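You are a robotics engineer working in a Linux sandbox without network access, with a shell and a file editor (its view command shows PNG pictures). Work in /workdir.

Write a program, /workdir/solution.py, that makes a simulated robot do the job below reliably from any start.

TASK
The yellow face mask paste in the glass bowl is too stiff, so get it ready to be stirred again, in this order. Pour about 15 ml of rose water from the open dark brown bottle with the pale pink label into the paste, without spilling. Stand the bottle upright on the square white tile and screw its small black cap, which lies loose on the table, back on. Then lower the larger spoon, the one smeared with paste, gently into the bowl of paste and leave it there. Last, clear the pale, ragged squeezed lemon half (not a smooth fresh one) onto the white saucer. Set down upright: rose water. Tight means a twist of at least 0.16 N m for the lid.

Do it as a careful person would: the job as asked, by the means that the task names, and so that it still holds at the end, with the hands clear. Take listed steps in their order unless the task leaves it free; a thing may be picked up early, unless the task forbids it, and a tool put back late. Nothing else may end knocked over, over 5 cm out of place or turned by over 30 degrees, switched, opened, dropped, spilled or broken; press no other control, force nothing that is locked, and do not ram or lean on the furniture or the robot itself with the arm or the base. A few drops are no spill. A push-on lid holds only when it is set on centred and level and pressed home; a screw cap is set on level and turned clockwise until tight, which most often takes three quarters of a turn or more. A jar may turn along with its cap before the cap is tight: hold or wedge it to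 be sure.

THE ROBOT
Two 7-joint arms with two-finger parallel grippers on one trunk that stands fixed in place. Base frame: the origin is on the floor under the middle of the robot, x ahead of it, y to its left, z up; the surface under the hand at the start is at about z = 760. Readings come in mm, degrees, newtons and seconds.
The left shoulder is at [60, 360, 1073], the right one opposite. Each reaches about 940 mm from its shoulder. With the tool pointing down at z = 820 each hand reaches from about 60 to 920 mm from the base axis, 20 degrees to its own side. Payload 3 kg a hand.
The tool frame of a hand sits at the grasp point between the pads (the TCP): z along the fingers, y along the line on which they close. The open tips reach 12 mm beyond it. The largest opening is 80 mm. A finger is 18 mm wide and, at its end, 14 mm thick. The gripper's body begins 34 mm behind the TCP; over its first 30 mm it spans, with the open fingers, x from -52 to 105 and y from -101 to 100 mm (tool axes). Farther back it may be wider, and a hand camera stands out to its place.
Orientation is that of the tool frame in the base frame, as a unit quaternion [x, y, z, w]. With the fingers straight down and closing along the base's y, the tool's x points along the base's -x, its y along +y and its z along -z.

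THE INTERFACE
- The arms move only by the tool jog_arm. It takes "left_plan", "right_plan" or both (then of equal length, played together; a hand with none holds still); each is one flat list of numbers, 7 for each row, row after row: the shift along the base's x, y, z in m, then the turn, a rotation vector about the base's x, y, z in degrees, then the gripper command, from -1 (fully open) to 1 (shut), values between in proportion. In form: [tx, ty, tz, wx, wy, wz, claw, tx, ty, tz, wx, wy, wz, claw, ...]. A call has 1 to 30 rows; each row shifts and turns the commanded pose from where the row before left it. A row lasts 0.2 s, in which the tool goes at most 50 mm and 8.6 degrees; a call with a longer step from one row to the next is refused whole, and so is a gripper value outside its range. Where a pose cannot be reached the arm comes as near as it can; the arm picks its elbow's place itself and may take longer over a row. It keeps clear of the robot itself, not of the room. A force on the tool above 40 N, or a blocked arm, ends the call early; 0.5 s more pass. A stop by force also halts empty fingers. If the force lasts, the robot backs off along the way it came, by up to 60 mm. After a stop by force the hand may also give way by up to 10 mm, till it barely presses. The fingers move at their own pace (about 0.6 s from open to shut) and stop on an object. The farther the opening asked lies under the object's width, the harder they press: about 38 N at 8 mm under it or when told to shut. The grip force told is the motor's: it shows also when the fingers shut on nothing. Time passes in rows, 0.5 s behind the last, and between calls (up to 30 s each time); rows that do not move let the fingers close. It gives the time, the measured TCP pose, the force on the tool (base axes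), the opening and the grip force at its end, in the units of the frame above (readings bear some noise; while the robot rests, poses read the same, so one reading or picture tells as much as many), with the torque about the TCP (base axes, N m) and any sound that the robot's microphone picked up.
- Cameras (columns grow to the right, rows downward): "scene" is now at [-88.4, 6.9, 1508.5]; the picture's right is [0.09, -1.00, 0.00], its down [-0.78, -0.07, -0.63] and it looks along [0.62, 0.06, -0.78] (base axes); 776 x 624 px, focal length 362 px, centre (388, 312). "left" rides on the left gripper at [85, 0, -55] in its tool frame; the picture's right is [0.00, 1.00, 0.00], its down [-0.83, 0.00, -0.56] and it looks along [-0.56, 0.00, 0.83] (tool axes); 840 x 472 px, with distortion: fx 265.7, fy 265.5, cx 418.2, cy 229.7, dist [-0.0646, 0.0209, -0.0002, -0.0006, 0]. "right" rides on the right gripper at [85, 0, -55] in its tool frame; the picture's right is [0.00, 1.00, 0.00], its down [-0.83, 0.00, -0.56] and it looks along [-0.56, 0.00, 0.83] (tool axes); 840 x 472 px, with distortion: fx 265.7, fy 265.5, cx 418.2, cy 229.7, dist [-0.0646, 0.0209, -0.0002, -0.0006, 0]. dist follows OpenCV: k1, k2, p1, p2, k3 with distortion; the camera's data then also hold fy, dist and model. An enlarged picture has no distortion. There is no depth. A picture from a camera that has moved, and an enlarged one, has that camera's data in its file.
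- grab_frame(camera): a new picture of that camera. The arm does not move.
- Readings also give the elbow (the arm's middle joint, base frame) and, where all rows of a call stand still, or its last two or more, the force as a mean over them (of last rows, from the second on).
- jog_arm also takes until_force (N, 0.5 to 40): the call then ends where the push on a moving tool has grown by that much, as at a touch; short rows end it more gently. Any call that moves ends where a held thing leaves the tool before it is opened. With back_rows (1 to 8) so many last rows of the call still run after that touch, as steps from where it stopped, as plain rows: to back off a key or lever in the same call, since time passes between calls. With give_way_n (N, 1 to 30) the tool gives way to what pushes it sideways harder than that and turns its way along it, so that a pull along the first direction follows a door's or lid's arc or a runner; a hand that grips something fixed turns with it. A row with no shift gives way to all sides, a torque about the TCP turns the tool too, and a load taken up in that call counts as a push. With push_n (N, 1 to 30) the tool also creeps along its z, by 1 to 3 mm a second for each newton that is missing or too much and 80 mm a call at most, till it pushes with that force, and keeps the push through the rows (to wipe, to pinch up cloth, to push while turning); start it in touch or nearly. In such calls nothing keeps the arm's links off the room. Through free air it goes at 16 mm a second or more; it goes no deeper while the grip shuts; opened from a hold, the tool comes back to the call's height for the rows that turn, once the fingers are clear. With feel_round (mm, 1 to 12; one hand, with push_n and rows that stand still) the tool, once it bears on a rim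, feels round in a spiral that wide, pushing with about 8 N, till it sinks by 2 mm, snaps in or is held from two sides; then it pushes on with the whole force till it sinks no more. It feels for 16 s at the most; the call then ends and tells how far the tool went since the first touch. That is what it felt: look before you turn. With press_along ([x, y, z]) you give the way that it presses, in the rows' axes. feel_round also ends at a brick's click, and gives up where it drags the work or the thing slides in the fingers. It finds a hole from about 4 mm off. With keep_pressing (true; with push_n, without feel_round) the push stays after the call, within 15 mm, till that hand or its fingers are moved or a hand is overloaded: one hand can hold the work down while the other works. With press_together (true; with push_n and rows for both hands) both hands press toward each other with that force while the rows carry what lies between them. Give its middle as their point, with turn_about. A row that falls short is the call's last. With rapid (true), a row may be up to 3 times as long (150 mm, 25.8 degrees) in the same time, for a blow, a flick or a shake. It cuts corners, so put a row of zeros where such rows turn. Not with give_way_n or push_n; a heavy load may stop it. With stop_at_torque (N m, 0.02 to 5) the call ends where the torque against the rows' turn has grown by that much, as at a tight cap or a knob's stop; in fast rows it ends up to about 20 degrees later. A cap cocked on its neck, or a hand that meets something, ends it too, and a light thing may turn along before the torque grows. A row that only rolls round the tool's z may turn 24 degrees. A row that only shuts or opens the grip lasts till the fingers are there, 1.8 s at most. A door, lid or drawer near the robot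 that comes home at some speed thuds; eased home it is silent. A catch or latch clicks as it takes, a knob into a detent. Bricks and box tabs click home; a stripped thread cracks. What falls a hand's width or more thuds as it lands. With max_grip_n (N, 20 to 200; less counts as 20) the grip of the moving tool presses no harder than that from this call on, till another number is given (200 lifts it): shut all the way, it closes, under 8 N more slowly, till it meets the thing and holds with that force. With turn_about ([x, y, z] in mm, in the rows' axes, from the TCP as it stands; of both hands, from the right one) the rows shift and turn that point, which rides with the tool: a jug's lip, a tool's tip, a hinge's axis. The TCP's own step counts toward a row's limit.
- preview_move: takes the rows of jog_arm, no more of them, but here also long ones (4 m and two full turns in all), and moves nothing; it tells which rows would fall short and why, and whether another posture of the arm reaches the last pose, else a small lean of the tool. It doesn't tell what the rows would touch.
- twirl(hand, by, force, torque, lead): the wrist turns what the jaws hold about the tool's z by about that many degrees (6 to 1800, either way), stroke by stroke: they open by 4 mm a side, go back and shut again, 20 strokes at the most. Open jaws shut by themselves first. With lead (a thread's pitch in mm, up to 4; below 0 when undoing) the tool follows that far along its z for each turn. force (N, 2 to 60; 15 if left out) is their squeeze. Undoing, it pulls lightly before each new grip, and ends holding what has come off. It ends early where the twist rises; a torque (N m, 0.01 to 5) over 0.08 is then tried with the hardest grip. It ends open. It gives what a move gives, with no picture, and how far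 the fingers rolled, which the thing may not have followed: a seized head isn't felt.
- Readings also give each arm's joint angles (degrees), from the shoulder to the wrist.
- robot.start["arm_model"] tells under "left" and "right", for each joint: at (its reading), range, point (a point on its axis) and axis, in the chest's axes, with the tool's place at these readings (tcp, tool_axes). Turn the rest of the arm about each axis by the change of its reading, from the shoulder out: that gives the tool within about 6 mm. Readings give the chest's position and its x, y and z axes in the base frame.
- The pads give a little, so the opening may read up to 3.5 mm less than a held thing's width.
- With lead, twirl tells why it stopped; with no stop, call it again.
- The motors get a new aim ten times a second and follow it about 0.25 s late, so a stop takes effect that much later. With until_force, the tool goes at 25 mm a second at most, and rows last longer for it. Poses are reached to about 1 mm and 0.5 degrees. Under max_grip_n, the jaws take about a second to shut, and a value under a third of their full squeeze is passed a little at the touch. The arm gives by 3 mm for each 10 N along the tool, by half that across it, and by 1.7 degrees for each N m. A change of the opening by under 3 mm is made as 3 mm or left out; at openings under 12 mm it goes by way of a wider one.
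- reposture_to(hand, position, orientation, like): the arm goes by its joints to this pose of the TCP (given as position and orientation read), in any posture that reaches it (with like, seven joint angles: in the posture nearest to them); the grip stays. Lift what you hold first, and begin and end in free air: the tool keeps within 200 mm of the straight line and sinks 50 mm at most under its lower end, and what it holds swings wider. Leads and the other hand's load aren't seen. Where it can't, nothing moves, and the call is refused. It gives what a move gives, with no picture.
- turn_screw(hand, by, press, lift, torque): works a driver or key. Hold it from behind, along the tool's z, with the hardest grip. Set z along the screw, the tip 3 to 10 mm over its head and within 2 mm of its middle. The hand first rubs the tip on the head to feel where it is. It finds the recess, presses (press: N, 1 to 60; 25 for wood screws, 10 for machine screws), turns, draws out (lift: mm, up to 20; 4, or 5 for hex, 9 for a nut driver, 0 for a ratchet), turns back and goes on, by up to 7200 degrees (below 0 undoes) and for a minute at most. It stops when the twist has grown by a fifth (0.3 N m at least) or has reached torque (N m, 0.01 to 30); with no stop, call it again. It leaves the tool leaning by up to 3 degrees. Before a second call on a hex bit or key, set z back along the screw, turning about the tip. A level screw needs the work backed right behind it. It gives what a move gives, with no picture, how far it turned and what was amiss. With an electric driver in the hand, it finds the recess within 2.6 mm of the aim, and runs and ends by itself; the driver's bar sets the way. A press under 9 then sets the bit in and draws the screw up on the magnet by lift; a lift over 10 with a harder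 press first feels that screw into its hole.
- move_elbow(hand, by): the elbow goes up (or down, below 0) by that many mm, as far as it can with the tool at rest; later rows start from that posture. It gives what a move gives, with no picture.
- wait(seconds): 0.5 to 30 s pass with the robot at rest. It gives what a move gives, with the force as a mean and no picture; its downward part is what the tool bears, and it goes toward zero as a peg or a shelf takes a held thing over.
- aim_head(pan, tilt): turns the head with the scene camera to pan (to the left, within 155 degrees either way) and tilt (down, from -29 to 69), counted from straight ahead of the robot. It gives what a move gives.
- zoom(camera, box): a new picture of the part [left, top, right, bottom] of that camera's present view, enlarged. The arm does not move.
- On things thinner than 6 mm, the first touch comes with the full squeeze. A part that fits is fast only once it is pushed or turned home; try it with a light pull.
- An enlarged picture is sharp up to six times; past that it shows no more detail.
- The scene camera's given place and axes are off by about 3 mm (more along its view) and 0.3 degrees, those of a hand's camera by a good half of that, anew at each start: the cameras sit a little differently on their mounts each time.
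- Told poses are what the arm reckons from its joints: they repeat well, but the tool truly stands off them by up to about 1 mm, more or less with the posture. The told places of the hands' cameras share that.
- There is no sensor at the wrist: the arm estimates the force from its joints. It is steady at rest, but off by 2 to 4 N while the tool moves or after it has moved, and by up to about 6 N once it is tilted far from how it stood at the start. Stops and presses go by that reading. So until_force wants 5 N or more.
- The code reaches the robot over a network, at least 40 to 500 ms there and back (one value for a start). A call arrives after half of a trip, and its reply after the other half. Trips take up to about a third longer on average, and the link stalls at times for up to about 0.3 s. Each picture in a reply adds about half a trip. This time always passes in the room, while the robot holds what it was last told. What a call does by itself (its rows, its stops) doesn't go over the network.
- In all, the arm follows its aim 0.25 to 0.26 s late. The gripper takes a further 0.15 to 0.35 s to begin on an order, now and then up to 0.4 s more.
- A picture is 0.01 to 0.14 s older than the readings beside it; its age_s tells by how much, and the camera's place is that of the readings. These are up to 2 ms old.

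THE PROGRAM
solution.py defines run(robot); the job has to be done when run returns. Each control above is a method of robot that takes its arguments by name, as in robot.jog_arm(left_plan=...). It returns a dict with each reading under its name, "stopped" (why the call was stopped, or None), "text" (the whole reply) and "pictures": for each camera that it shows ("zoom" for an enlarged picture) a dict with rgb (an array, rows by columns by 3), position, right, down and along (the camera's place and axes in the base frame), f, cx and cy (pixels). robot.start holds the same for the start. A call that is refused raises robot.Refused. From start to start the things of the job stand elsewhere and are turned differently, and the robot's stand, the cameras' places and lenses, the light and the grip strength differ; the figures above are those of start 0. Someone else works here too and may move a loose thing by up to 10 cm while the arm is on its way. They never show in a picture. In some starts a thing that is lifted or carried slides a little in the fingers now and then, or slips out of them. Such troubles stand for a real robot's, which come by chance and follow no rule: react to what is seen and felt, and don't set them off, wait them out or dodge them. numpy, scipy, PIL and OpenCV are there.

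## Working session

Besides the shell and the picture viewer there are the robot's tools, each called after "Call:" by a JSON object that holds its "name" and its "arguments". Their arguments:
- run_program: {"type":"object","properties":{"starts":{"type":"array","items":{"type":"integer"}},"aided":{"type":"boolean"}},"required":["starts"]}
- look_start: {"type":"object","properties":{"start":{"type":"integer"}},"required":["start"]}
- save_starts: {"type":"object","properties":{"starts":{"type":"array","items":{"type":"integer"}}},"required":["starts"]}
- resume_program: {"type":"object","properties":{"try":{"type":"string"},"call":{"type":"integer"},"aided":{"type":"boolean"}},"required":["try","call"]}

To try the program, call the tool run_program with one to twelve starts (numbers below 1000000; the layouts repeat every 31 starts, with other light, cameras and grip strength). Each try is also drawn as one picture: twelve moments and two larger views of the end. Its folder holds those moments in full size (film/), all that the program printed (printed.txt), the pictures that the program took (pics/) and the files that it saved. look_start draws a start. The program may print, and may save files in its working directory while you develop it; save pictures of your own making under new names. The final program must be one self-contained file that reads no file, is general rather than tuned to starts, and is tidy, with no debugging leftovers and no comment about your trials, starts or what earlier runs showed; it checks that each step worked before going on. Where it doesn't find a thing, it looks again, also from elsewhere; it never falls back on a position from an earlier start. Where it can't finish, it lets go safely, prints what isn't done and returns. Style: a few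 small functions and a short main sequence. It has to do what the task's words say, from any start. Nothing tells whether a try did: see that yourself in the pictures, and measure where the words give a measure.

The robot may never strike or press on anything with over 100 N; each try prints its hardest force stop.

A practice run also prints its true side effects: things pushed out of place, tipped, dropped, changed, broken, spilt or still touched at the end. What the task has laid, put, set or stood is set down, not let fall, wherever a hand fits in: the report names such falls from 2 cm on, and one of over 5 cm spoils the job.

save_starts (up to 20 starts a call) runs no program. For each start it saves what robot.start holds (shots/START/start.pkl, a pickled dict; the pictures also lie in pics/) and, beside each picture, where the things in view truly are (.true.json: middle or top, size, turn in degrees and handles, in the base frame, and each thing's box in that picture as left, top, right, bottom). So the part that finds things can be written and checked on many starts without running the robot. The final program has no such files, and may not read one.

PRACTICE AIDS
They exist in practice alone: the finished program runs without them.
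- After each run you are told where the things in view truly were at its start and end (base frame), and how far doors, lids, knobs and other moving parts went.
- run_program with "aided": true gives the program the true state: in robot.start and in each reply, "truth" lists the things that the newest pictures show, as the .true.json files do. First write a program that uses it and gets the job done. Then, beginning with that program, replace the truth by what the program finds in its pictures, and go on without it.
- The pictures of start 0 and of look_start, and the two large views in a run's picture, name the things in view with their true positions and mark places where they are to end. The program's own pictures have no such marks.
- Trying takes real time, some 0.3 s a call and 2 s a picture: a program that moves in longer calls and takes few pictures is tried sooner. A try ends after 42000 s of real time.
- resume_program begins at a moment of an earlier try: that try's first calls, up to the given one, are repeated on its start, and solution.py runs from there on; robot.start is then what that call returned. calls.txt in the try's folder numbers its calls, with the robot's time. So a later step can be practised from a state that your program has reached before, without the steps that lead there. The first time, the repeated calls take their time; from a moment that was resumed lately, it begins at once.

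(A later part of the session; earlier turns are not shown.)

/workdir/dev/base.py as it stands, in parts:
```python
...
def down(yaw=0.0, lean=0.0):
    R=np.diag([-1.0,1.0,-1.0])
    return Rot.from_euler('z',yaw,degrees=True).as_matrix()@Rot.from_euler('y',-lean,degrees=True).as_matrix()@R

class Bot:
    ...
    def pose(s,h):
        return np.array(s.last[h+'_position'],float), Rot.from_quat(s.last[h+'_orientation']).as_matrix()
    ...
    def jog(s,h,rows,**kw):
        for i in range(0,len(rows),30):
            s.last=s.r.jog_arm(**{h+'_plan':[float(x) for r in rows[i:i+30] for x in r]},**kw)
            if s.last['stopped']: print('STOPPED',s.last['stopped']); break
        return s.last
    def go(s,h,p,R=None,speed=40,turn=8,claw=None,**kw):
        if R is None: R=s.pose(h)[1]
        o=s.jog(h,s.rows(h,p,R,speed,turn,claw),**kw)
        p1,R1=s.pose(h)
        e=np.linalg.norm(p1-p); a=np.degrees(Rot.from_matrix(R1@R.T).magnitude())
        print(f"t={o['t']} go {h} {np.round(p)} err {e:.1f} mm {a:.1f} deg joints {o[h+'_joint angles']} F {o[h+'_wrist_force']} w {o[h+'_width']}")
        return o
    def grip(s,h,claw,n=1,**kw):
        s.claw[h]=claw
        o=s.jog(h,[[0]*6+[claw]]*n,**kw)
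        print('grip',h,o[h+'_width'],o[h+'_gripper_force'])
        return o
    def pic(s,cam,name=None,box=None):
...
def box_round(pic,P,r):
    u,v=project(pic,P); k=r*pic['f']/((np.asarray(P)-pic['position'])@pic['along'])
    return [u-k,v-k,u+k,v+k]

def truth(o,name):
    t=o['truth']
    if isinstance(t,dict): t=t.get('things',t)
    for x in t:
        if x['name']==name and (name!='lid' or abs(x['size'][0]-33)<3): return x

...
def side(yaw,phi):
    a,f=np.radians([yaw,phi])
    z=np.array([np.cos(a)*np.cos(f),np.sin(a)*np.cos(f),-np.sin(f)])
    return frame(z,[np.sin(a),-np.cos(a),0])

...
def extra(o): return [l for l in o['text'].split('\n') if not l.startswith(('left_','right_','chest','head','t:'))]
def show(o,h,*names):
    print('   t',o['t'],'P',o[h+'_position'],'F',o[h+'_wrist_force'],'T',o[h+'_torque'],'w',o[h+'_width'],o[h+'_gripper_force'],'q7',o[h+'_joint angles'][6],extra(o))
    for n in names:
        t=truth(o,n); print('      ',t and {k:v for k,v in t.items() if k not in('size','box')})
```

Call:
{"name": "resume_program", "arguments": {"try": "runs/007_start2", "call": 36, "aided": true}}

```text
start 2: the program ran to its end; ended at 93 s after 35 calls; force stops 0; side effects: rose water/cap is still touched; picture: runs/008_start2/film.png
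truly, at the start (base frame, mm): rose water bottle middle [569.0, -248.0, 811.0], turned 38.0 degrees; glass mixing bowl middle [816.0, -71.0, 784.0], turned 4.0 degrees; white test tile middle [512.0, -106.0, 763.0], turned 52.0 degrees; dessert spoon middle [371.0, 127.0, 767.0], turned -82.0 degrees; squeezed lemon half middle [568.0, 25.0, 775.0]; saucer middle [776.0, 176.0, 770.0], turned -129.0 degrees; empty glass bowl middle [575.0, 375.0, 784.0], turned 90.0 degrees; lid middle [390.0, -90.0, 770.0], turned 90.0 degrees; dial middle [415.0, 385.0, 808.0], turned to 0.0 degrees (shut 0.0, open 355.0); lid middle [305.0, -555.0, 841.0], turned 110.0 degrees; teaspoon middle [435.0, -535.0, 767.0], turned 98.0 degrees; kitchen timer middle [415.0, 385.0, 777.0], turned 70.0 degrees; lid middle [565.0, 500.0, 842.0], turned 90.0 degrees
truly, at the end (base frame, mm): rose water bottle middle [515.0, -105.0, 838.0], turned 37.0 degrees; glass mixing bowl middle [816.0, -71.0, 784.0], turned 4.0 degrees; white test tile middle [512.0, -106.0, 763.0], turned 52.0 degrees; dessert spoon middle [371.0, 127.0, 767.0], turned -82.0 degrees; squeezed lemon half middle [568.0, 25.0, 775.0]; saucer middle [776.0, 176.0, 770.0], turned -129.0 degrees; lid middle [515.0, -105.0, 886.0], turned 90.0 degrees; teaspoon middle [435.0, -535.0, 767.0], turned 98.0 degrees; fresh lemon half middle [735.0, -455.0, 774.0]; lid middle [305.0, -555.0, 841.0], turned 110.0 degrees; cornflour tub middle [305.0, -555.0, 801.0], turned 110.0 degrees; fresh lemon half middle [756.0, -545.0, 773.0]; lemon juicer middle [560.0, -650.0, 797.0], turned 120.0 degrees
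truly, parts that move: dial turns from 0 (shut) to 355 (open) degrees: 0 at the start, 0 to 0 on the way, 0 at the end
_top_z': [767.0, 870.0]}
t=79.2 go left [ 511. -106.  891.] err 0.8 mm 0.1 deg joints [32.3, 30.7, 14.9, 104.2, -10.6, 46.8, 22.7] F [1.1, 0.7, -3.1] w 32.0
t=80.2 go left [ 513. -103.  890.] err 0.9 mm 0.2 deg joints [31.9, 30.7, 15.1, 104.5, -10.3, 46.2, 22.2] F [1.7, -0.3, -2.6] w 32.0
t=81.2 go left [ 513. -103.  890.] err 1.0 mm 0.2 deg joints [31.8, 30.5, 15.1, 104.7, -10.3, 46.1, 22.1] F [1.2, -1.5, -3.1] w 32.0
STOPPED stopped in row 11 (left hand): the force on the tool changed by as much as was asked; the commanded pose now lies on the row's line, as far along as the tool got
OFF (1.2, 2.6) [ 513.6 -103.   890.8]
   t 84.3 P [513.7, -103.3, 871.9] F [-0.7, 1.6, -1.1] T [-0.43, -0.03, -0.15] w 32.0 29.1 q7 22.5 ["left joints allow a turn about the tool's z of: [260.0, -130.0]", "stopped in row 11 (left hand): the force on the tool changed by as much as was asked; the commanded pose now lies on the row's line, as far along as the tool got"]
       {'name': 'lid', 'centre': [513.0, -103.0, 867.0], 'yaw': 90.0, 'tilt': 0, 'foot_top_z': [856.0, 877.0]}
       {'name': 'rose water bottle', 'centre': [513.0, -103.0, 819.0], 'yaw': 37.0, 'tilt': 0, 'foot_top_z': [767.0, 870.0]}
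t=86.1 go left [ 514. -103.  891.] err 1.0 mm 0.1 deg joints [31.8, 30.4, 15.0, 104.7, -10.3, 46.2, 22.1] F [0.5, 1.3, -4.6] w 32.0
t=87.3 go left [ 515. -105.  890.] err 1.2 mm 0.6 deg joints [32.5, 31.1, 14.7, 103.7, -11.2, 46.6, 22.4] F [1.1, 1.6, -0.9] w 32.0
t=88.4 go left [ 515. -105.  890.] err 0.9 mm 0.3 deg joints [31.9, 31.0, 15.0, 103.9, -10.4, 46.4, 22.1] F [0.9, 0.7, -2.5] w 32.0
STOPPED stopped in row 11 (left hand): the force on the tool changed by as much as was asked; the commanded pose now lies on the row's line, as far along as the tool got
OFF (3.2, 0.6) [ 515.8 -104.8  889.9]
   t 91.4 P [515.6, -105.2, 872.0] F [2.0, 0.9, -0.7] T [-0.1, 0.26, 0.01] w 32.0 29.0 q7 22.5 ["left joints allow a turn about the tool's z of: [260.0, -130.0]", "stopped in row 11 (left hand): the force on the tool changed by as much as was asked; the commanded pose now lies on the row's line, as far along as the tool got"]
       {'name': 'lid', 'centre': [515.0, -105.0, 867.0], 'yaw': 90.0, 'tilt': 0, 'foot_top_z': [856.0, 877.0]}
       {'name': 'rose water bottle', 'centre': [515.0, -105.0, 819.0], 'yaw': 37.0, 'tilt': 0, 'foot_top_z': [767.0, 870.0]}
t=93.2 go left [ 516. -105.  891.] err 0.7 mm 0.1 deg joints [31.9, 30.9, 15.0, 104.0, -10.3, 46.5, 22.1] F [-0.1, 1.2, -1.9] w 32.0
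```

```bash
cd /workdir; grep -v -e STOPPED -e "go left" runs/008_start2/printed.txt | cut -c1-130
```

```text
OFF (1.2, 0.6) [ 513.  -105.1  890.2]
   t 49.7 P [513.8, -105.3, 885.5] F [0.1, 0.6, 0.4] T [0.06, 0.21, -0.11] w 32.0 29.1 q7 23.0 ["left joints allow a turn about th
       {'name': 'lid', 'centre': [514.0, -105.0, 880.0], 'yaw': 90.0, 'tilt': 0, 'foot_top_z': [870.0, 890.0]}
       {'name': 'rose water bottle', 'centre': [513.0, -105.0, 818.0], 'yaw': 38.0, 'tilt': 0, 'foot_top_z': [767.0, 870.0]}
OFF (1.2, 1.6) [ 512.9 -103.9  889.7]
   t 56.4 P [513.4, -104.8, 872.0] F [1.2, -0.1, 0.5] T [0.14, -0.06, 0.01] w 32.0 29.0 q7 22.7 ["left joints allow a turn about t
       {'name': 'lid', 'centre': [513.0, -105.0, 867.0], 'yaw': 90.0, 'tilt': 0, 'foot_top_z': [856.0, 877.0]}
       {'name': 'rose water bottle', 'centre': [513.0, -105.0, 819.0], 'yaw': 37.0, 'tilt': 0, 'foot_top_z': [767.0, 870.0]}
OFF (2.2, 0.6) [ 514.8 -105.4  889.7]
   t 63.4 P [515.0, -105.4, 871.9] F [0.4, 0.1, -0.2] T [-0.18, 0.09, -0.16] w 32.0 29.1 q7 22.6 ["left joints allow a turn about 
       {'name': 'lid', 'centre': [515.0, -105.0, 867.0], 'yaw': 90.0, 'tilt': 0, 'foot_top_z': [856.0, 877.0]}
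       {'name': 'rose water bottle', 'centre': [515.0, -106.0, 819.0], 'yaw': 37.0, 'tilt': 0, 'foot_top_z': [767.0, 870.0]}
OFF (1.2, -0.4) [ 513.6 -106.6  890.8]
   t 70.3 P [513.6, -107.1, 872.1] F [0.5, -0.2, 1.3] T [-0.08, 0.12, -0.11] w 32.0 28.6 q7 23.0 ["left joints allow a turn about 
       {'name': 'lid', 'centre': [513.0, -107.0, 867.0], 'yaw': 90.0, 'tilt': 0, 'foot_top_z': [856.0, 877.0]}
       {'name': 'rose water bottle', 'centre': [514.0, -107.0, 819.0], 'yaw': 37.0, 'tilt': 0, 'foot_top_z': [767.0, 870.0]}
OFF (0.2, 0.6) [ 511.4 -105.4  890. ]
   t 77.4 P [511.4, -105.7, 871.9] F [2.4, -0.6, 0.2] T [0.19, 0.39, -0.02] w 32.0 29.0 q7 23.1 ["left joints allow a turn about t
       {'name': 'lid', 'centre': [511.0, -106.0, 866.0], 'yaw': 90.0, 'tilt': 0, 'foot_top_z': [856.0, 877.0]}
       {'name': 'rose water bottle', 'centre': [511.0, -106.0, 818.0], 'yaw': 37.0, 'tilt': 0, 'foot_top_z': [767.0, 870.0]}
OFF (1.2, 2.6) [ 513.6 -103.   890.8]
   t 84.3 P [513.7, -103.3, 871.9] F [-0.7, 1.6, -1.1] T [-0.43, -0.03, -0.15] w 32.0 29.1 q7 22.5 ["left joints allow a turn abou
       {'name': 'lid', 'centre': [513.0, -103.0, 867.0], 'yaw': 90.0, 'tilt': 0, 'foot_top_z': [856.0, 877.0]}
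       {'name': 'rose water bottle', 'centre': [513.0, -103.0, 819.0], 'yaw': 37.0, 'tilt': 0, 'foot_top_z': [767.0, 870.0]}
OFF (3.2, 0.6) [ 515.8 -104.8  889.9]
   t 91.4 P [515.6, -105.2, 872.0] F [2.0, 0.9, -0.7] T [-0.1, 0.26, 0.01] w 32.0 29.0 q7 22.5 ["left joints allow a turn about th
       {'name': 'lid', 'centre': [515.0, -105.0, 867.0], 'yaw': 90.0, 'tilt': 0, 'foot_top_z': [856.0, 877.0]}
       {'name': 'rose water bottle', 'centre': [515.0, -105.0, 819.0], 'yaw': 37.0, 'tilt': 0, 'foot_top_z': [767.0, 870.0]}
```

```bash
cd /workdir; tail -36 runs/008_start2/calls.txt | head -12 | tr '\n' ';'; cat > dev/e6.py <<'E'
def run(robot):
    b=Bot(robot); b.claw['left']=1
    h='left'
    o=b.grip(h,1,max_grip_n=70); show(o,h,'lid','rose water bottle')
    for k in range(5):
        for i in range(6):
            o=b.jog(h,[[0,0,0,0,0,-10,1]]*3+[[0]*6+[1]]*3,push_n=25); show(o,h)
            l,bt=truth(o,'lid'),truth(o,'rose water bottle'); print('        cap',l['centre'],l['yaw'],l['tilt'],'bottle',bt['centre'],bt['yaw'],bt['tilt'])
        b.grip(h,-0.3)
        b.jog(h,[[0,0,0,0,0,20,-0.3]]*9)
        o=b.grip(h,1); show(o,h)
E
cat dev/base.py dev/e6.py > solution.py
```

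```text
36 45.6 s grab_frame;37 46.8 s jog_arm;38 47.9 s jog_arm;39 49.7 s jog_arm;40 50.0 s grab_frame;41 51.3 s jog_arm;42 52.3 s jog_arm;43 53.4 s jog_arm;44 56.4 s jog_arm;45 56.7 s grab_frame;46 58.1 s jog_arm;47 59.2 s jog_arm;
```

Call:
{"name": "resume_program", "arguments": {"try": "runs/008_start2", "call": 45, "aided": true}}

```text
start 2: the program ran to its end; ended at 154 s after 46 calls; force stops 0; side effects: rose water is still touched; rose water/cap is still touched; picture: runs/009_start2/film.png
truly, at the start (base frame, mm): rose water bottle middle [569.0, -248.0, 811.0], turned 38.0 degrees; glass mixing bowl middle [816.0, -71.0, 784.0], turned 4.0 degrees; white test tile middle [512.0, -106.0, 763.0], turned 52.0 degrees; dessert spoon middle [371.0, 127.0, 767.0], turned -82.0 degrees; squeezed lemon half middle [568.0, 25.0, 775.0]; saucer middle [776.0, 176.0, 770.0], turned -129.0 degrees; empty glass bowl middle [575.0, 375.0, 784.0], turned 90.0 degrees; lid middle [390.0, -90.0, 770.0], turned 90.0 degrees; dial middle [415.0, 385.0, 808.0], turned to 0.0 degrees (shut 0.0, open 355.0); lid middle [305.0, -555.0, 841.0], turned 110.0 degrees; teaspoon middle [435.0, -535.0, 767.0], turned 98.0 degrees; kitchen timer middle [415.0, 385.0, 777.0], turned 70.0 degrees; lid middle [565.0, 500.0, 842.0], turned 90.0 degrees
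truly, at the end (base frame, mm): rose water bottle middle [515.0, -108.0, 819.0], turned 70.0 degrees; glass mixing bowl middle [816.0, -71.0, 784.0], turned 4.0 degrees; white test tile middle [513.0, -106.0, 763.0], turned 52.0 degrees; dessert spoon middle [371.0, 127.0, 767.0], turned -82.0 degrees; squeezed lemon half middle [568.0, 25.0, 775.0]; saucer middle [776.0, 176.0, 770.0], turned -129.0 degrees; lid middle [515.0, -108.0, 866.0], turned 87.0 degrees; teaspoon middle [435.0, -535.0, 767.0], turned 98.0 degrees; fresh lemon half middle [735.0, -455.0, 774.0]; lid middle [305.0, -555.0, 841.0], turned 110.0 degrees; cornflour tub middle [305.0, -555.0, 801.0], turned 110.0 degrees; fresh lemon half middle [756.0, -545.0, 773.0]; lemon juicer middle [560.0, -650.0, 797.0], turned 120.0 degrees
truly, parts that move: dial turns from 0 (shut) to 355 (open) degrees: 0 at the start, 0 to 0 on the way, 0 at the end
l's z of: [140.0, -250.0]"]
        cap [513.0, -109.0, 866.0] -32.0 0 bottle [513.0, -109.0, 819.0] -75.0 0
   t 126.0 P [511.9, -109.8, 842.4] F [-5.6, -2.5, 24.6] T [-0.07, 0.49, 0.09] w 41.3 29.5 q7 -112.8 ["left joints allow a turn about the tool's z of: [110.0, -280.0]"]
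        cap [511.0, -110.0, 866.0] -62.0 0 bottle [511.0, -110.0, 819.0] -105.0 0
   t 128.0 P [511.7, -107.6, 842.3] F [-6.4, 2.1, 26.3] T [0.34, 0.59, 0.01] w 41.3 29.2 q7 -140.1 ["left joints allow a turn about the tool's z of: [80.0, -310.0]"]
        cap [511.0, -108.0, 866.0] -92.0 0 bottle [511.0, -108.0, 819.0] -134.0 0
grip left 52.3 0.1
grip left 42.1 28.7
   t 134.9 P [515.2, -108.2, 842.8] F [0.2, -1.4, 20.8] T [-0.23, -0.14, 0.01] w 42.1 28.7 q7 22.0 ["left joints allow a turn about the tool's z of: [260.0, -130.0]"]
   t 137.0 P [515.5, -108.1, 842.7] F [-3.8, 0.0, 25.4] T [-0.13, 0.01, 0.08] w 42.5 28.9 q7 -5.0 ["left joints allow a turn about the tool's z of: [230.0, -160.0]"]
        cap [515.0, -108.0, 866.0] 57.0 0 bottle [515.0, -108.0, 819.0] -151.0 0
   t 139.1 P [514.3, -108.9, 842.5] F [0.1, -4.1, 25.9] T [0.11, 0.87, -0.1] w 42.5 29.0 q7 -31.7 ["left joints allow a turn about the tool's z of: [200.0, -190.0]"]
        cap [514.0, -109.0, 866.0] 27.0 0 bottle [514.0, -109.0, 819.0] 179.0 0
   t 141.1 P [514.9, -108.3, 842.5] F [-2.3, -2.0, 25.3] T [-0.02, 0.61, 0.11] w 42.5 29.1 q7 -58.9 ["left joints allow a turn about the tool's z of: [170.0, -220.0]"]
        cap [514.0, -109.0, 866.0] -3.0 0 bottle [514.0, -108.0, 818.0] 149.0 0
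   t 143.1 P [513.7, -108.9, 842.2] F [0.0, -2.0, 24.6] T [-0.19, 0.61, 0.08] w 42.5 29.3 q7 -85.6 ["left joints allow a turn about the tool's z of: [140.0, -250.0]"]
        cap [513.0, -109.0, 866.0] -33.0 0 bottle [513.0, -109.0, 818.0] 120.0 0
   t 145.2 P [513.9, -107.4, 842.6] F [-3.2, 1.9, 26.5] T [0.0, 0.44, 0.05] w 42.5 29.1 q7 -112.7 ["left joints allow a turn about the tool's z of: [110.0, -280.0]"]
        cap [513.0, -108.0, 867.0] -63.0 1 bottle [513.0, -107.0, 818.0] 91.0 0
   t 147.2 P [513.4, -107.4, 842.6] F [-1.4, 1.2, 25.3] T [0.28, 0.5, -0.02] w 42.5 28.2 q7 -140.0 ["left joints allow a turn about the tool's z of: [80.0, -310.0]"]
        cap [512.0, -107.0, 867.0] -93.0 1 bottle [513.0, -107.0, 819.0] 63.0 0
grip left 52.3 0.0
grip left 41.7 28.4
   t 153.9 P [515.9, -108.2, 842.9] F [-1.1, -3.3, 23.6] T [0.16, 0.15, 0.09] w 41.7 28.4 q7 22.0 ["left joints allow a turn about the tool's z of: [260.0, -130.0]"]
```

```bash
cd /workdir; sed 's/\["left joints allow[^"]*"//' runs/009_start2/printed.txt | cut -c1-230
```

```text
grip left 32.0 28.6
   t 58.0 P [513.9, -104.8, 871.9] F [1.2, -0.1, 0.4] T [0.15, -0.05, 0.0] w 32.0 28.6 q7 22.6 ]
       {'name': 'lid', 'centre': [513.0, -105.0, 867.0], 'yaw': 90.0, 'tilt': 0, 'foot_top_z': [856.0, 877.0]}
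       {'name': 'rose water bottle', 'centre': [513.0, -105.0, 819.0], 'yaw': 37.0, 'tilt': 0, 'foot_top_z': [767.0, 870.0]}
   t 60.0 P [514.8, -106.9, 871.5] F [-0.5, 1.5, 23.8] T [-0.1, 0.51, 0.07] w 32.0 29.1 q7 -4.4 ]
        cap [514.0, -107.0, 866.0] 60.0 1 bottle [514.0, -106.0, 819.0] 35.0 1
   t 62.0 P [514.8, -107.1, 871.1] F [-1.6, 4.1, 26.0] T [-0.32, 0.6, -0.1] w 32.0 29.0 q7 -31.8 ]
        cap [514.0, -107.0, 866.0] 30.0 1 bottle [514.0, -107.0, 819.0] 34.0 1
   t 64.1 P [515.1, -107.0, 870.4] F [-0.4, 1.4, 25.2] T [0.03, 0.71, -0.18] w 32.0 29.5 q7 -58.9 ]
        cap [514.0, -107.0, 865.0] 1.0 1 bottle [514.0, -107.0, 818.0] 33.0 1
   t 66.2 P [515.1, -106.7, 870.0] F [0.8, 1.9, 24.7] T [0.24, 0.5, 0.13] w 32.0 28.7 q7 -86.0 ]
        cap [514.0, -107.0, 865.0] -29.0 1 bottle [514.0, -107.0, 818.0] 32.0 0
   t 68.2 P [515.0, -106.6, 869.6] F [1.6, 0.6, 24.8] T [-0.03, 0.5, 0.06] w 32.0 29.6 q7 -113.1 ]
        cap [514.0, -107.0, 865.0] -59.0 0 bottle [514.0, -107.0, 818.0] 32.0 0
   t 70.3 P [515.0, -106.8, 869.2] F [1.4, 0.7, 26.8] T [0.34, 0.16, -0.13] w 32.0 29.0 q7 -140.6 ]
        cap [514.0, -107.0, 864.0] -89.0 0 bottle [514.0, -107.0, 818.0] 32.0 0
grip left 51.9 0.0
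grip left 32.4 29.1
   t 77.5 P [513.8, -105.0, 856.1] F [1.4, 1.1, 0.0] T [-0.04, 0.14, -0.11] w 32.4 29.1 q7 22.6 ]
   t 79.5 P [514.9, -108.0, 855.8] F [-1.3, 1.0, 25.4] T [-0.24, 0.2, -0.22] w 32.4 28.9 q7 -4.5 ]
        cap [516.0, -110.0, 864.0] -119.0 0 bottle [516.0, -110.0, 818.0] 2.0 0
   t 81.6 P [515.1, -108.5, 855.7] F [0.2, -1.7, 25.5] T [-0.07, 0.42, 0.12] w 32.4 28.8 q7 -31.5 ]
        cap [514.0, -111.0, 864.0] -149.0 0 bottle [515.0, -111.0, 818.0] -28.0 0
   t 83.6 P [514.9, -108.6, 855.7] F [-0.2, -1.5, 24.7] T [-0.18, 0.26, -0.05] w 32.4 29.4 q7 -58.3 ]
        cap [513.0, -111.0, 864.0] -179.0 0 bottle [513.0, -111.0, 818.0] -58.0 0
   t 85.7 P [514.1, -108.7, 855.4] F [-1.2, 1.7, 23.8] T [-0.38, 0.46, -0.2] w 32.4 29.2 q7 -85.7 ]
        cap [511.0, -110.0, 864.0] 151.0 0 bottle [511.0, -110.0, 818.0] -88.0 0
   t 87.7 P [514.5, -108.7, 855.3] F [0.2, -1.8, 26.0] T [-0.02, 0.45, 0.12] w 32.4 29.2 q7 -112.6 ]
        cap [511.0, -108.0, 864.0] 121.0 0 bottle [511.0, -109.0, 818.0] -117.0 0
   t 89.7 P [513.9, -108.0, 855.5] F [-0.9, 1.3, 26.0] T [0.01, 0.41, -0.01] w 32.4 29.1 q7 -140.4 ]
        cap [511.0, -107.0, 864.0] 91.0 0 bottle [511.0, -107.0, 818.0] -148.0 0
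grip left 52.6 0.1
grip left 42.5 30.0
   t 96.3 P [513.4, -104.6, 842.3] F [2.3, 0.3, -0.4] T [-0.01, 0.26, -0.15] w 42.5 30.0 q7 22.5 ]
   t 98.3 P [517.7, -104.3, 841.5] F [3.1, 6.3, 25.0] T [0.02, -0.16, 0.05] w 42.5 29.2 q7 -4.1 ]
        cap [517.0, -105.0, 865.0] 62.0 2 bottle [517.0, -104.0, 819.0] -176.0 2
   t 100.4 P [519.3, -107.3, 841.4] F [6.3, -1.8, 25.2] T [-0.35, -0.1, 0.06] w 42.5 28.5 q7 -31.1 ]
        cap [518.0, -107.0, 865.0] 31.0 2 bottle [519.0, -108.0, 819.0] 153.0 2
   t 102.4 P [515.4, -111.0, 841.3] F [3.3, -5.7, 24.2] T [-0.38, 0.3, 0.02] w 42.5 28.5 q7 -58.1 ]
        cap [514.0, -110.0, 865.0] 0.0 2 bottle [515.0, -112.0, 819.0] 124.0 2
   t 104.5 P [511.0, -111.9, 841.0] F [-5.6, -6.5, 23.4] T [-0.4, 0.76, 0.04] w 42.5 28.9 q7 -85.4 ]
        cap [510.0, -111.0, 865.0] -30.0 1 bottle [510.0, -112.0, 819.0] 94.0 1
   t 106.5 P [510.8, -107.6, 840.7] F [-6.5, 1.7, 25.6] T [0.06, 0.7, 0.12] w 42.5 29.1 q7 -112.3 ]
        cap [510.0, -107.0, 865.0] -61.0 0 bottle [510.0, -108.0, 819.0] 64.0 0
   t 108.6 P [513.7, -105.6, 840.5] F [-2.8, 4.0, 24.3] T [0.36, 0.33, 0.01] w 42.5 29.1 q7 -139.4 ]
        cap [513.0, -105.0, 865.0] -90.0 0 bottle [513.0, -105.0, 819.0] 34.0 0
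grip left 52.3 0.1
grip left 41.3 29.0
   t 115.7 P [515.3, -107.3, 842.3] F [-2.3, 5.1, 24.4] T [-0.17, 0.32, -0.1] w 41.3 29.0 q7 22.6 ]
   t 117.7 P [515.9, -108.0, 842.6] F [-2.6, -1.6, 25.5] T [0.27, 0.19, 0.02] w 41.3 29.1 q7 -4.4 ]
        cap [515.0, -108.0, 866.0] 58.0 0 bottle [515.0, -108.0, 818.0] 15.0 0
   t 119.7 P [516.1, -108.2, 842.6] F [-1.6, -1.8, 26.0] T [-0.08, 0.19, -0.06] w 41.3 28.7 q7 -31.7 ]
        cap [515.0, -108.0, 866.0] 28.0 0 bottle [515.0, -108.0, 819.0] -15.0 0
   t 121.8 P [513.7, -108.9, 842.4] F [-4.1, -0.1, 24.9] T [-0.16, 0.33, -0.07] w 41.3 29.4 q7 -58.6 ]
        cap [513.0, -109.0, 866.0] -2.0 0 bottle [513.0, -109.0, 819.0] -45.0 0
   t 123.8 P [514.1, -108.8, 842.4] F [0.4, -3.7, 21.5] T [-0.07, 0.67, -0.07] w 41.3 28.7 q7 -85.6 ]
        cap [513.0, -109.0, 866.0] -32.0 0 bottle [513.0, -109.0, 819.0] -75.0 0
   t 126.0 P [511.9, -109.8, 842.4] F [-5.6, -2.5, 24.6] T [-0.07, 0.49, 0.09] w 41.3 29.5 q7 -112.8 ]
        cap [511.0, -110.0, 866.0] -62.0 0 bottle [511.0, -110.0, 819.0] -105.0 0
   t 128.0 P [511.7, -107.6, 842.3] F [-6.4, 2.1, 26.3] T [0.34, 0.59, 0.01] w 41.3 29.2 q7 -140.1 ]
        cap [511.0, -108.0, 866.0] -92.0 0 bottle [511.0, -108.0, 819.0] -134.0 0
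grip left 52.3 0.1
grip left 42.1 28.7
   t 134.9 P [515.2, -108.2, 842.8] F [0.2, -1.4, 20.8] T [-0.23, -0.14, 0.01] w 42.1 28.7 q7 22.0 ]
   t 137.0 P [515.5, -108.1, 842.7] F [-3.8, 0.0, 25.4] T [-0.13, 0.01, 0.08] w 42.5 28.9 q7 -5.0 ]
        cap [515.0, -108.0, 866.0] 57.0 0 bottle [515.0, -108.0, 819.0] -151.0 0
   t 139.1 P [514.3, -108.9, 842.5] F [0.1, -4.1, 25.9] T [0.11, 0.87, -0.1] w 42.5 29.0 q7 -31.7 ]
        cap [514.0, -109.0, 866.0] 27.0 0 bottle [514.0, -109.0, 819.0] 179.0 0
   t 141.1 P [514.9, -108.3, 842.5] F [-2.3, -2.0, 25.3] T [-0.02, 0.61, 0.11] w 42.5 29.1 q7 -58.9 ]
        cap [514.0, -109.0, 866.0] -3.0 0 bottle [514.0, -108.0, 818.0] 149.0 0
   t 143.1 P [513.7, -108.9, 842.2] F [0.0, -2.0, 24.6] T [-0.19, 0.61, 0.08] w 42.5 29.3 q7 -85.6 ]
        cap [513.0, -109.0, 866.0] -33.0 0 bottle [513.0, -109.0, 818.0] 120.0 0
   t 145.2 P [513.9, -107.4, 842.6] F [-3.2, 1.9, 26.5] T [0.0, 0.44, 0.05] w 42.5 29.1 q7 -112.7 ]
        cap [513.0, -108.0, 867.0] -63.0 1 bottle [513.0, -107.0, 818.0] 91.0 0
   t 147.2 P [513.4, -107.4, 842.6] F [-1.4, 1.2, 25.3] T [0.28, 0.5, -0.02] w 42.5 28.2 q7 -140.0 ]
        cap [512.0, -107.0, 867.0] -93.0 1 bottle [513.0, -107.0, 819.0] 63.0 0
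grip left 52.3 0.0
grip left 41.7 28.4
   t 153.9 P [515.9, -108.2, 842.9] F [-1.1, -3.3, 23.6] T [0.16, 0.15, 0.09] w 41.7 28.4 q7 22.0 ]
```

```bash
cd /workdir; cat > dev/e7.py <<'E'
def run(robot):
    b=Bot(robot); b.claw['left']=1
    h='left'
    def rep(o):
        show(o,h)
        l,bt=truth(o,'lid'),truth(o,'rose water bottle'); print('        cap',l['centre'],l['yaw'],l['tilt'],'bottle',bt['centre'],bt['yaw'],bt['tilt'],'rel',(l['yaw']-bt['yaw'])%360)
    for k in range(4):
        rep(b.jog(h,[[0]*6+[1]]*5,push_n=30))
        for i in range(6):
            rep(b.jog(h,[[0,0,0,0,0,-5,1]]*6,push_n=30,stop_at_torque=[0.5,0.5,0.3,0.2][k]))
        p,R=b.pose(h)
        rep(b.jog(h,[[0]*6+[1]]*8,push_n=1))
        rep(b.grip(h,-0.3))
        b.go(h,[513.5,-105.5,869],down(-30),turn=8)
        rep(b.grip(h,1))
E
cat dev/base.py dev/e7.py > solution.py
```

```text
(no output)
```

Call:
{"name": "resume_program", "arguments": {"try": "runs/008_start2", "call": 45, "aided": true}}

```text
start 2: the program ran to its end; ended at 138 s after 44 calls; force stops 1, the hardest at 40 N; side effects: rose water/cap is still touched; picture: runs/010_start2/film.png
truly, at the start (base frame, mm): rose water bottle middle [569.0, -248.0, 811.0], turned 38.0 degrees; glass mixing bowl middle [816.0, -71.0, 784.0], turned 4.0 degrees; white test tile middle [512.0, -106.0, 763.0], turned 52.0 degrees; dessert spoon middle [371.0, 127.0, 767.0], turned -82.0 degrees; squeezed lemon half middle [568.0, 25.0, 775.0]; saucer middle [776.0, 176.0, 770.0], turned -129.0 degrees; empty glass bowl middle [575.0, 375.0, 784.0], turned 90.0 degrees; lid middle [390.0, -90.0, 770.0], turned 90.0 degrees; dial middle [415.0, 385.0, 808.0], turned to 0.0 degrees (shut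 0.0, open 355.0); lid middle [305.0, -555.0, 841.0], turned 110.0 degrees; teaspoon middle [435.0, -535.0, 767.0], turned 98.0 degrees; kitchen timer middle [415.0, 385.0, 777.0], turned 70.0 degrees; lid middle [565.0, 500.0, 842.0], turned 90.0 degrees
truly, at the end (base frame, mm): rose water bottle middle [514.0, -104.0, 819.0], turned -63.0 degrees; glass mixing bowl middle [816.0, -71.0, 784.0], turned 4.0 degrees; white test tile middle [513.0, -106.0, 763.0], turned 52.0 degrees; dessert spoon middle [371.0, 127.0, 767.0], turned -82.0 degrees; squeezed lemon half middle [568.0, 25.0, 775.0]; saucer middle [776.0, 176.0, 770.0], turned -129.0 degrees; lid middle [514.0, -105.0, 864.0], turned 91.0 degrees; teaspoon middle [435.0, -535.0, 767.0], turned 98.0 degrees; fresh lemon half middle [735.0, -455.0, 774.0]; lid middle [305.0, -555.0, 841.0], turned 110.0 degrees; cornflour tub middle [305.0, -555.0, 801.0], turned 110.0 degrees; fresh lemon half middle [756.0, -545.0, 773.0]; lemon juicer middle [560.0, -650.0, 797.0], turned 120.0 degrees
truly, parts that move: dial turns from 0 (shut) to 355 (open) degrees: 0 at the start, 0 to 0 on the way, 0 at the end
st at 40 N']
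        cap [513.0, -107.0, 863.0] 91.0 1 bottle [513.0, -106.0, 818.0] -63.0 1 rel 154.0
   t 128.3 P [513.5, -107.8, 866.3] F [-0.7, 1.6, 29.4] T [0.15, 0.16, -0.06] w 32.4 28.6 q7 -208.8 ['left hand out of reach, approached as far as the arm can: row 1 (row 1: joint 7 at its end (1 is at the shoulder); short by 0.0 mm and 5.0 degrees)', "left joints allow a turn about the tool's z of: [0.0, -320.0]", 'stops so far: 1, the hardest at 40 N']
        cap [513.0, -107.0, 863.0] 91.0 1 bottle [513.0, -106.0, 818.0] -63.0 1 rel 154.0
   t 129.3 P [513.7, -107.8, 866.3] F [-0.6, 1.3, 29.3] T [0.15, 0.15, -0.04] w 32.4 28.8 q7 -208.8 ['left hand out of reach, approached as far as the arm can: row 1 (row 1: joint 7 at its end (1 is at the shoulder); short by 0.0 mm and 5.0 degrees)', "left joints allow a turn about the tool's z of: [0.0, -320.0]", 'stops so far: 1, the hardest at 40 N']
        cap [514.0, -107.0, 863.0] 91.0 1 bottle [513.0, -106.0, 818.0] -63.0 1 rel 154.0
   t 130.3 P [513.6, -108.0, 866.1] F [0.6, 0.7, 28.7] T [0.13, 0.13, -0.05] w 32.4 28.8 q7 -208.8 ['left hand out of reach, approached as far as the arm can: row 1 (row 1: joint 7 at its end (1 is at the shoulder); short by 0.0 mm and 5.0 degrees)', "left joints allow a turn about the tool's z of: [0.0, -320.0]", 'stops so far: 1, the hardest at 40 N']
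        cap [514.0, -107.0, 863.0] 91.0 1 bottle [513.0, -106.0, 818.0] -63.0 1 rel 154.0
   t 132.8 P [513.5, -106.7, 866.8] F [1.8, -0.6, 0.3] T [-0.14, 0.2, 0.08] w 32.4 29.1 q7 -208.8 ["left joints allow a turn about the tool's z of: [0.0, -320.0]", 'stops so far: 1, the hardest at 40 N']
        cap [514.0, -106.0, 864.0] 91.0 1 bottle [513.0, -105.0, 819.0] -63.0 1 rel 154.0
grip left 52.3 0.1
   t 134.6 P [513.7, -106.5, 866.7] F [1.6, 0.9, -0.1] T [-0.28, 0.07, -0.07] w 52.3 0.1 q7 -208.8 ["left joints allow a turn about the tool's z of: [0.0, -320.0]", 'stops so far: 1, the hardest at 40 N']
        cap [513.0, -104.0, 864.0] 91.0 0 bottle [513.0, -104.0, 818.0] -63.0 0 rel 154.0
t=135.7 go left [ 514. -106.  869.] err 2.5 mm 96.4 deg joints [-14.1, 89.4, 89.6, 98.8, -90.0, 89.2, -208.8] F [1.6, 0.9, 0.0] w 52.3
grip left 32.4 29.0
   t 137.6 P [513.6, -106.5, 866.7] F [1.4, 0.9, 0.1] T [-0.27, 0.1, -0.03] w 32.4 29.0 q7 -208.8 ["left joints allow a turn about the tool's z of: [0.0, -320.0]", 'stops so far: 1, the hardest at 40 N']
        cap [514.0, -105.0, 864.0] 91.0 0 bottle [514.0, -104.0, 819.0] -63.0 0 rel 154.0
```

```bash
cd /workdir; sed 's/\["left joints allow[^"]*"//' runs/010_start2/printed.txt | cut -c1-200 | grep -v STOPPED
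```

```text
   t 58.8 P [515.0, -106.9, 871.6] F [-0.7, 4.4, 29.6] T [0.0, 0.21, -0.03] w 32.0 28.6 q7 23.0 ]
        cap [515.0, -107.0, 866.0] 90.0 1 bottle [514.0, -106.0, 819.0] 37.0 1 rel 53.0
   t 60.9 P [514.9, -107.3, 871.2] F [-1.2, 3.7, 30.2] T [-0.07, 0.26, 0.07] w 32.0 28.3 q7 -4.2 ]
        cap [515.0, -107.0, 866.0] 60.0 1 bottle [514.0, -107.0, 819.0] 37.0 1 rel 23.0
   t 63.4 P [514.9, -107.4, 870.9] F [1.6, 1.5, 0.6] T [0.01, 0.27, -0.06] w 32.0 28.7 q7 -31.3 , 'stops so far: 1, the hardest at 40 N', 'stopped in row 6 (left hand): the force on the tool passed it
        cap [514.0, -108.0, 866.0] 30.0 1 bottle [515.0, -107.0, 819.0] 35.0 1 rel 355.0
   t 65.6 P [517.3, -108.8, 870.4] F [-2.6, 3.5, 30.9] T [0.28, 0.68, 0.09] w 32.0 28.8 q7 -59.2 , 'stops so far: 1, the hardest at 40 N']
        cap [516.0, -109.0, 865.0] 0.0 1 bottle [517.0, -108.0, 818.0] 29.0 1 rel 331.0
   t 67.6 P [517.2, -109.2, 870.0] F [0.4, 3.5, 29.9] T [0.39, 0.62, 0.05] w 32.0 29.2 q7 -86.2 , 'stops so far: 1, the hardest at 40 N']
        cap [516.0, -109.0, 865.0] -29.0 1 bottle [517.0, -109.0, 818.0] 27.0 1 rel 304.0
   t 69.7 P [517.9, -109.5, 869.7] F [-0.2, 4.1, 31.0] T [0.53, 0.21, -0.08] w 32.0 28.7 q7 -113.5 , 'stops so far: 1, the hardest at 40 N']
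        cap [517.0, -110.0, 865.0] -59.0 0 bottle [517.0, -109.0, 818.0] 26.0 0 rel 275.0
   t 71.7 P [517.8, -110.0, 869.3] F [1.8, 2.1, 30.3] T [0.19, 0.16, 0.02] w 32.0 29.3 q7 -140.8 , 'stops so far: 1, the hardest at 40 N']
        cap [517.0, -110.0, 864.0] -89.0 0 bottle [517.0, -110.0, 818.0] 26.0 0 rel 245.0
   t 74.2 P [515.3, -108.1, 869.6] F [1.5, -0.5, -0.2] T [0.01, 0.25, -0.01] w 32.0 29.1 q7 -141.3 , 'stops so far: 1, the hardest at 40 N']
        cap [514.0, -108.0, 865.0] -89.0 1 bottle [514.0, -108.0, 819.0] 26.0 1 rel 245.0
grip left 51.9 0.0
   t 75.6 P [515.3, -108.2, 869.7] F [1.4, -0.6, -0.6] T [0.0, 0.29, -0.01] w 51.9 0.0 q7 -141.3 , 'stops so far: 1, the hardest at 40 N']
        cap [513.0, -108.0, 865.0] -89.0 0 bottle [513.0, -108.0, 818.0] 26.0 0 rel 245.0
t=81.0 go left [ 514. -106.  869.] err 1.4 mm 0.4 deg joints [32.7, 32.8, 14.3, 104.4, -10.7, 44.0, 22.5] F [0.6, -0.1, -0.5] w 51.9
grip left 32.4 28.3
   t 83.0 P [512.8, -105.4, 869.3] F [0.3, -0.9, -0.8] T [0.03, 0.08, -0.16] w 32.4 28.3 q7 22.3 , 'stops so far: 1, the hardest at 40 N']
        cap [514.0, -106.0, 865.0] -89.0 1 bottle [514.0, -107.0, 819.0] 25.0 1 rel 246.0
   t 84.8 P [515.3, -108.3, 868.9] F [-3.7, 4.0, 29.3] T [-0.09, 0.02, 0.03] w 32.4 28.7 q7 22.7 , 'stops so far: 1, the hardest at 40 N']
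        cap [516.0, -109.0, 865.0] -89.0 2 bottle [515.0, -108.0, 819.0] 26.0 2 rel 245.0
   t 86.9 P [515.3, -108.4, 868.5] F [-1.8, 3.3, 30.6] T [-0.35, 0.39, -0.14] w 32.4 28.9 q7 -4.4 , 'stops so far: 1, the hardest at 40 N']
        cap [515.0, -110.0, 864.0] -119.0 2 bottle [515.0, -109.0, 819.0] 25.0 2 rel 216.0
   t 89.0 P [515.5, -108.8, 868.0] F [-0.6, 2.2, 31.2] T [-0.08, 0.71, 0.05] w 32.4 29.2 q7 -31.8 , 'stops so far: 1, the hardest at 40 N']
        cap [515.0, -110.0, 864.0] -150.0 2 bottle [514.0, -109.0, 819.0] 25.0 2 rel 185.0
   t 91.0 P [516.1, -108.1, 867.1] F [4.0, 1.6, 29.5] T [-0.31, 0.57, 0.09] w 32.4 29.0 q7 -58.8 , 'stops so far: 1, the hardest at 40 N']
        cap [515.0, -109.0, 864.0] -180.0 1 bottle [515.0, -109.0, 819.0] 19.0 1 rel 161.0
   t 93.1 P [515.8, -110.3, 866.4] F [0.8, -0.2, 29.7] T [-0.38, 0.4, 0.02] w 32.4 29.3 q7 -85.9 , 'stops so far: 1, the hardest at 40 N']
        cap [513.0, -111.0, 863.0] 151.0 1 bottle [514.0, -111.0, 818.0] -7.0 0 rel 158.0
   t 95.5 P [515.0, -109.6, 866.5] F [0.1, -0.1, 33.1] T [0.13, 0.47, 0.01] w 32.4 29.1 q7 -113.4 , 'stops so far: 1, the hardest at 40 N']
        cap [512.0, -109.0, 863.0] 121.0 0 bottle [512.0, -110.0, 818.0] -34.0 0 rel 155.0
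   t 98.4 P [515.1, -108.8, 866.0] F [0.8, 0.4, 32.7] T [-0.31, 0.58, 0.18] w 32.4 29.5 q7 -140.7 , 'stops so far: 1, the hardest at 40 N']
        cap [513.0, -108.0, 863.0] 91.0 0 bottle [513.0, -108.0, 818.0] -64.0 0 rel 155.0
   t 100.8 P [513.4, -105.8, 866.3] F [1.5, 0.5, 0.9] T [-0.15, 0.26, -0.03] w 32.4 28.5 q7 -141.0 , 'stops so far: 1, the hardest at 40 N']
        cap [511.0, -105.0, 864.0] 90.0 0 bottle [511.0, -105.0, 819.0] -64.0 0 rel 154.0
grip left 52.3 0.0
   t 102.3 P [513.4, -105.8, 866.3] F [1.4, 0.8, 0.5] T [-0.12, 0.3, -0.03] w 52.3 0.0 q7 -141.0 , 'stops so far: 1, the hardest at 40 N']
        cap [511.0, -104.0, 864.0] 90.0 0 bottle [511.0, -104.0, 818.0] -64.0 0 rel 154.0
t=105.6 go left [ 514. -106.  869.] err 0.9 mm 96.4 deg joints [-13.9, 86.1, 87.5, 98.7, -86.7, 87.1, -209.0] F [0.8, 0.7, -0.9] w 52.3
grip left 32.0 28.7
   t 107.5 P [513.1, -105.3, 868.4] F [0.7, 0.7, -0.7] T [-0.17, -0.06, -0.04] w 32.0 28.7 q7 -208.9 , 'stops so far: 1, the hardest at 40 N']
        cap [513.0, -105.0, 864.0] 90.0 1 bottle [512.0, -105.0, 819.0] -64.0 1 rel 154.0
   t 109.4 P [513.2, -106.4, 867.7] F [-2.2, 5.5, 28.8] T [-0.13, 0.22, -0.07] w 32.0 28.7 q7 -208.9 , 'stops so far: 1, the hardest at 40 N']
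        cap [513.0, -106.0, 864.0] 91.0 1 bottle [512.0, -105.0, 819.0] -64.0 1 rel 155.0
   t 110.5 P [513.3, -106.3, 867.6] F [-3.2, 3.6, 28.4] T [-0.12, 0.37, -0.06] w 32.0 29.1 q7 -209.0 ['left hand out of reach, approached as far as the arm can: row 1 (row 1: joint 7 at its end (1 is 
        cap [513.0, -106.0, 864.0] 91.0 1 bottle [512.0, -105.0, 819.0] -64.0 1 rel 155.0
   t 111.5 P [513.3, -106.3, 867.6] F [-3.5, 3.5, 28.8] T [-0.03, 0.4, -0.06] w 32.0 28.7 q7 -209.0 ['left hand out of reach, approached as far as the arm can: row 1 (row 1: joint 7 at its end (1 is a
        cap [513.0, -106.0, 864.0] 91.0 1 bottle [512.0, -105.0, 819.0] -64.0 1 rel 155.0
   t 112.6 P [513.3, -106.2, 867.5] F [-2.6, 1.0, 28.0] T [0.08, 0.24, 0.09] w 32.0 28.9 q7 -209.0 ['left hand out of reach, approached as far as the arm can: row 1 (row 1: joint 7 at its end (1 is at
        cap [513.0, -106.0, 864.0] 91.0 1 bottle [512.0, -105.0, 819.0] -64.0 1 rel 155.0
   t 113.6 P [513.3, -106.3, 867.5] F [-2.6, 1.0, 26.5] T [-0.3, 0.36, -0.02] w 32.0 28.8 q7 -209.0 ['left hand out of reach, approached as far as the arm can: row 1 (row 1: joint 7 at its end (1 is a
        cap [513.0, -106.0, 864.0] 91.0 1 bottle [512.0, -105.0, 819.0] -64.0 1 rel 155.0
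   t 114.7 P [513.4, -106.3, 867.5] F [-3.5, 1.2, 26.6] T [-0.04, 0.09, -0.12] w 32.0 28.6 q7 -209.0 ['left hand out of reach, approached as far as the arm can: row 1 (row 1: joint 7 at its end (1 is 
        cap [513.0, -106.0, 864.0] 91.0 1 bottle [512.0, -106.0, 819.0] -64.0 1 rel 155.0
   t 115.7 P [513.4, -106.3, 867.4] F [-3.2, 1.4, 28.1] T [0.11, 0.13, -0.15] w 32.0 29.0 q7 -209.0 ['left hand out of reach, approached as far as the arm can: row 1 (row 1: joint 7 at its end (1 is a
        cap [513.0, -106.0, 864.0] 91.0 1 bottle [512.0, -106.0, 819.0] -64.0 1 rel 155.0
   t 116.8 P [513.5, -106.4, 867.5] F [-3.1, 1.6, 28.7] T [0.13, 0.13, -0.15] w 32.0 28.6 q7 -209.0 ['left hand out of reach, approached as far as the arm can: row 1 (row 1: joint 7 at its end (1 is a
        cap [513.0, -106.0, 864.0] 91.0 1 bottle [512.0, -106.0, 819.0] -64.0 1 rel 155.0
grip left 51.9 0.1
   t 118.8 P [513.6, -106.2, 866.9] F [1.1, -0.6, -0.1] T [0.16, 0.36, 0.02] w 51.9 0.1 q7 -208.9 , 'stops so far: 1, the hardest at 40 N']
        cap [512.0, -105.0, 864.0] 91.0 0 bottle [512.0, -105.0, 818.0] -64.0 0 rel 155.0
t=119.8 go left [ 514. -106.  869.] err 2.1 mm 96.3 deg joints [-14.1, 86.4, 87.5, 98.9, -87.3, 86.6, -208.9] F [1.1, -0.6, -0.1] w 51.9
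grip left 32.4 29.2
   t 122.2 P [513.4, -106.2, 866.9] F [1.0, -0.5, -0.1] T [0.16, 0.36, 0.03] w 32.4 29.2 q7 -208.9 , 'stops so far: 1, the hardest at 40 N']
        cap [513.0, -105.0, 864.0] 91.0 1 bottle [513.0, -105.0, 819.0] -64.0 1 rel 155.0
   t 124.0 P [513.3, -107.3, 866.6] F [-1.3, 3.2, 27.4] T [0.21, 0.45, -0.05] w 32.4 28.6 q7 -208.8 , 'stops so far: 1, the hardest at 40 N']
        cap [513.0, -106.0, 864.0] 91.0 1 bottle [513.0, -106.0, 819.0] -64.0 1 rel 155.0
   t 125.1 P [513.4, -107.5, 866.4] F [-1.2, 2.7, 29.8] T [0.19, 0.19, -0.07] w 32.4 29.1 q7 -208.9 ['left hand out of reach, approached as far as the arm can: row 1 (row 1: joint 7 at its end (1 is a
        cap [513.0, -106.0, 863.0] 91.0 1 bottle [513.0, -106.0, 818.0] -64.0 1 rel 155.0
   t 126.2 P [513.5, -107.6, 866.4] F [-1.0, 2.4, 29.8] T [0.17, 0.17, -0.06] w 32.4 29.0 q7 -208.8 ['left hand out of reach, approached as far as the arm can: row 1 (row 1: joint 7 at its end (1 is a
        cap [513.0, -106.0, 863.0] 91.0 1 bottle [513.0, -106.0, 818.0] -64.0 1 rel 155.0
   t 127.2 P [513.5, -107.6, 866.3] F [-0.8, 2.1, 29.7] T [0.15, 0.18, -0.06] w 32.4 28.9 q7 -208.8 ['left hand out of reach, approached as far as the arm can: row 1 (row 1: joint 7 at its end (1 is a
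        cap [513.0, -107.0, 863.0] 91.0 1 bottle [513.0, -106.0, 818.0] -63.0 1 rel 154.0
   t 128.3 P [513.5, -107.8, 866.3] F [-0.7, 1.6, 29.4] T [0.15, 0.16, -0.06] w 32.4 28.6 q7 -208.8 ['left hand out of reach, approached as far as the arm can: row 1 (row 1: joint 7 at its end (1 is a
        cap [513.0, -107.0, 863.0] 91.0 1 bottle [513.0, -106.0, 818.0] -63.0 1 rel 154.0
   t 129.3 P [513.7, -107.8, 866.3] F [-0.6, 1.3, 29.3] T [0.15, 0.15, -0.04] w 32.4 28.8 q7 -208.8 ['left hand out of reach, approached as far as the arm can: row 1 (row 1: joint 7 at its end (1 is a
        cap [514.0, -107.0, 863.0] 91.0 1 bottle [513.0, -106.0, 818.0] -63.0 1 rel 154.0
   t 130.3 P [513.6, -108.0, 866.1] F [0.6, 0.7, 28.7] T [0.13, 0.13, -0.05] w 32.4 28.8 q7 -208.8 ['left hand out of reach, approached as far as the arm can: row 1 (row 1: joint 7 at its end (1 is at
        cap [514.0, -107.0, 863.0] 91.0 1 bottle [513.0, -106.0, 818.0] -63.0 1 rel 154.0
   t 132.8 P [513.5, -106.7, 866.8] F [1.8, -0.6, 0.3] T [-0.14, 0.2, 0.08] w 32.4 29.1 q7 -208.8 , 'stops so far: 1, the hardest at 40 N']
        cap [514.0, -106.0, 864.0] 91.0 1 bottle [513.0, -105.0, 819.0] -63.0 1 rel 154.0
grip left 52.3 0.1
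   t 134.6 P [513.7, -106.5, 866.7] F [1.6, 0.9, -0.1] T [-0.28, 0.07, -0.07] w 52.3 0.1 q7 -208.8 , 'stops so far: 1, the hardest at 40 N']
        cap [513.0, -104.0, 864.0] 91.0 0 bottle [513.0, -104.0, 818.0] -63.0 0 rel 154.0
t=135.7 go left [ 514. -106.  869.] err 2.5 mm 96.4 deg joints [-14.1, 89.4, 89.6, 98.8, -90.0, 89.2, -208.8] F [1.6, 0.9, 0.0] w 52.3
grip left 32.4 29.0
   t 137.6 P [513.6, -106.5, 866.7] F [1.4, 0.9, 0.1] T [-0.27, 0.1, -0.03] w 32.4 29.0 q7 -208.8 , 'stops so far: 1, the hardest at 40 N']
        cap [514.0, -105.0, 864.0] 91.0 0 bottle [514.0, -104.0, 819.0] -63.0 0 rel 154.0
```

```bash
cd /workdir; grep -n " 89.0 s" runs/010_start2/calls.txt; cat > dev/e8.py <<'E'
def run(robot):
    b=Bot(robot); b.claw['left']=1; b.claw['right']=-1
    def rep(o,h='left'):
        l,bt=truth(o,'lid'),truth(o,'rose water bottle')
        print('t',o['t'],'Tl',o['left_torque'],'Tr',o['right_torque'],'F',o['left_wrist_force'],'q7',o['left_joint angles'][6],'cap',l['centre'],l['yaw'],l['tilt'],'bottle',bt['centre'],bt['yaw'],bt['tilt'],'rel',(l['yaw']-bt['yaw'])%360,[e[:150] for e in extra(o) if 'allow' not in e and 'so far' not in e])
    rep(b.jog('left',[[0]*6+[1]]*8,push_n=1))
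    B=np.array(truth(b.last,'rose water bottle')['centre'])
    h='right'
    for phi,hg in [(22,45),(15,40),(10,35),(5,35)]:
        R=side(90,phi); G=np.r_[B[:2],767+hg]
        b.go(h,G-R[:,2]*100+[0,0,10],R)
        rows=b.rows(h,G,R,speed=10)
        print(phi,hg,robot.preview_move(right_plan=[float(x) for r in rows for x in r])['text'])
    R=side(90,10); G=np.r_[B[:2],767+35]
    b.go(h,G-R[:,2]*100,R)
    o=b.go(h,G,R,speed=8,until_force=8); print(extra(o))
    p=b.pic('scene'); b.pic('scene','s1',box_round(p,B+[0,-50,50],160))
    for a in (-10,-20,-30,-45,-60,10,20,30,45,60):
        print(a,robot.preview_move(left_plan=[0,0,0,0,0,a,1])['text'])
    b.pic('left','l'); b.pic('right','r')
E
cat dev/base.py dev/e8.py > solution.py
```

```text
59:59 89.0 s jog_arm
```

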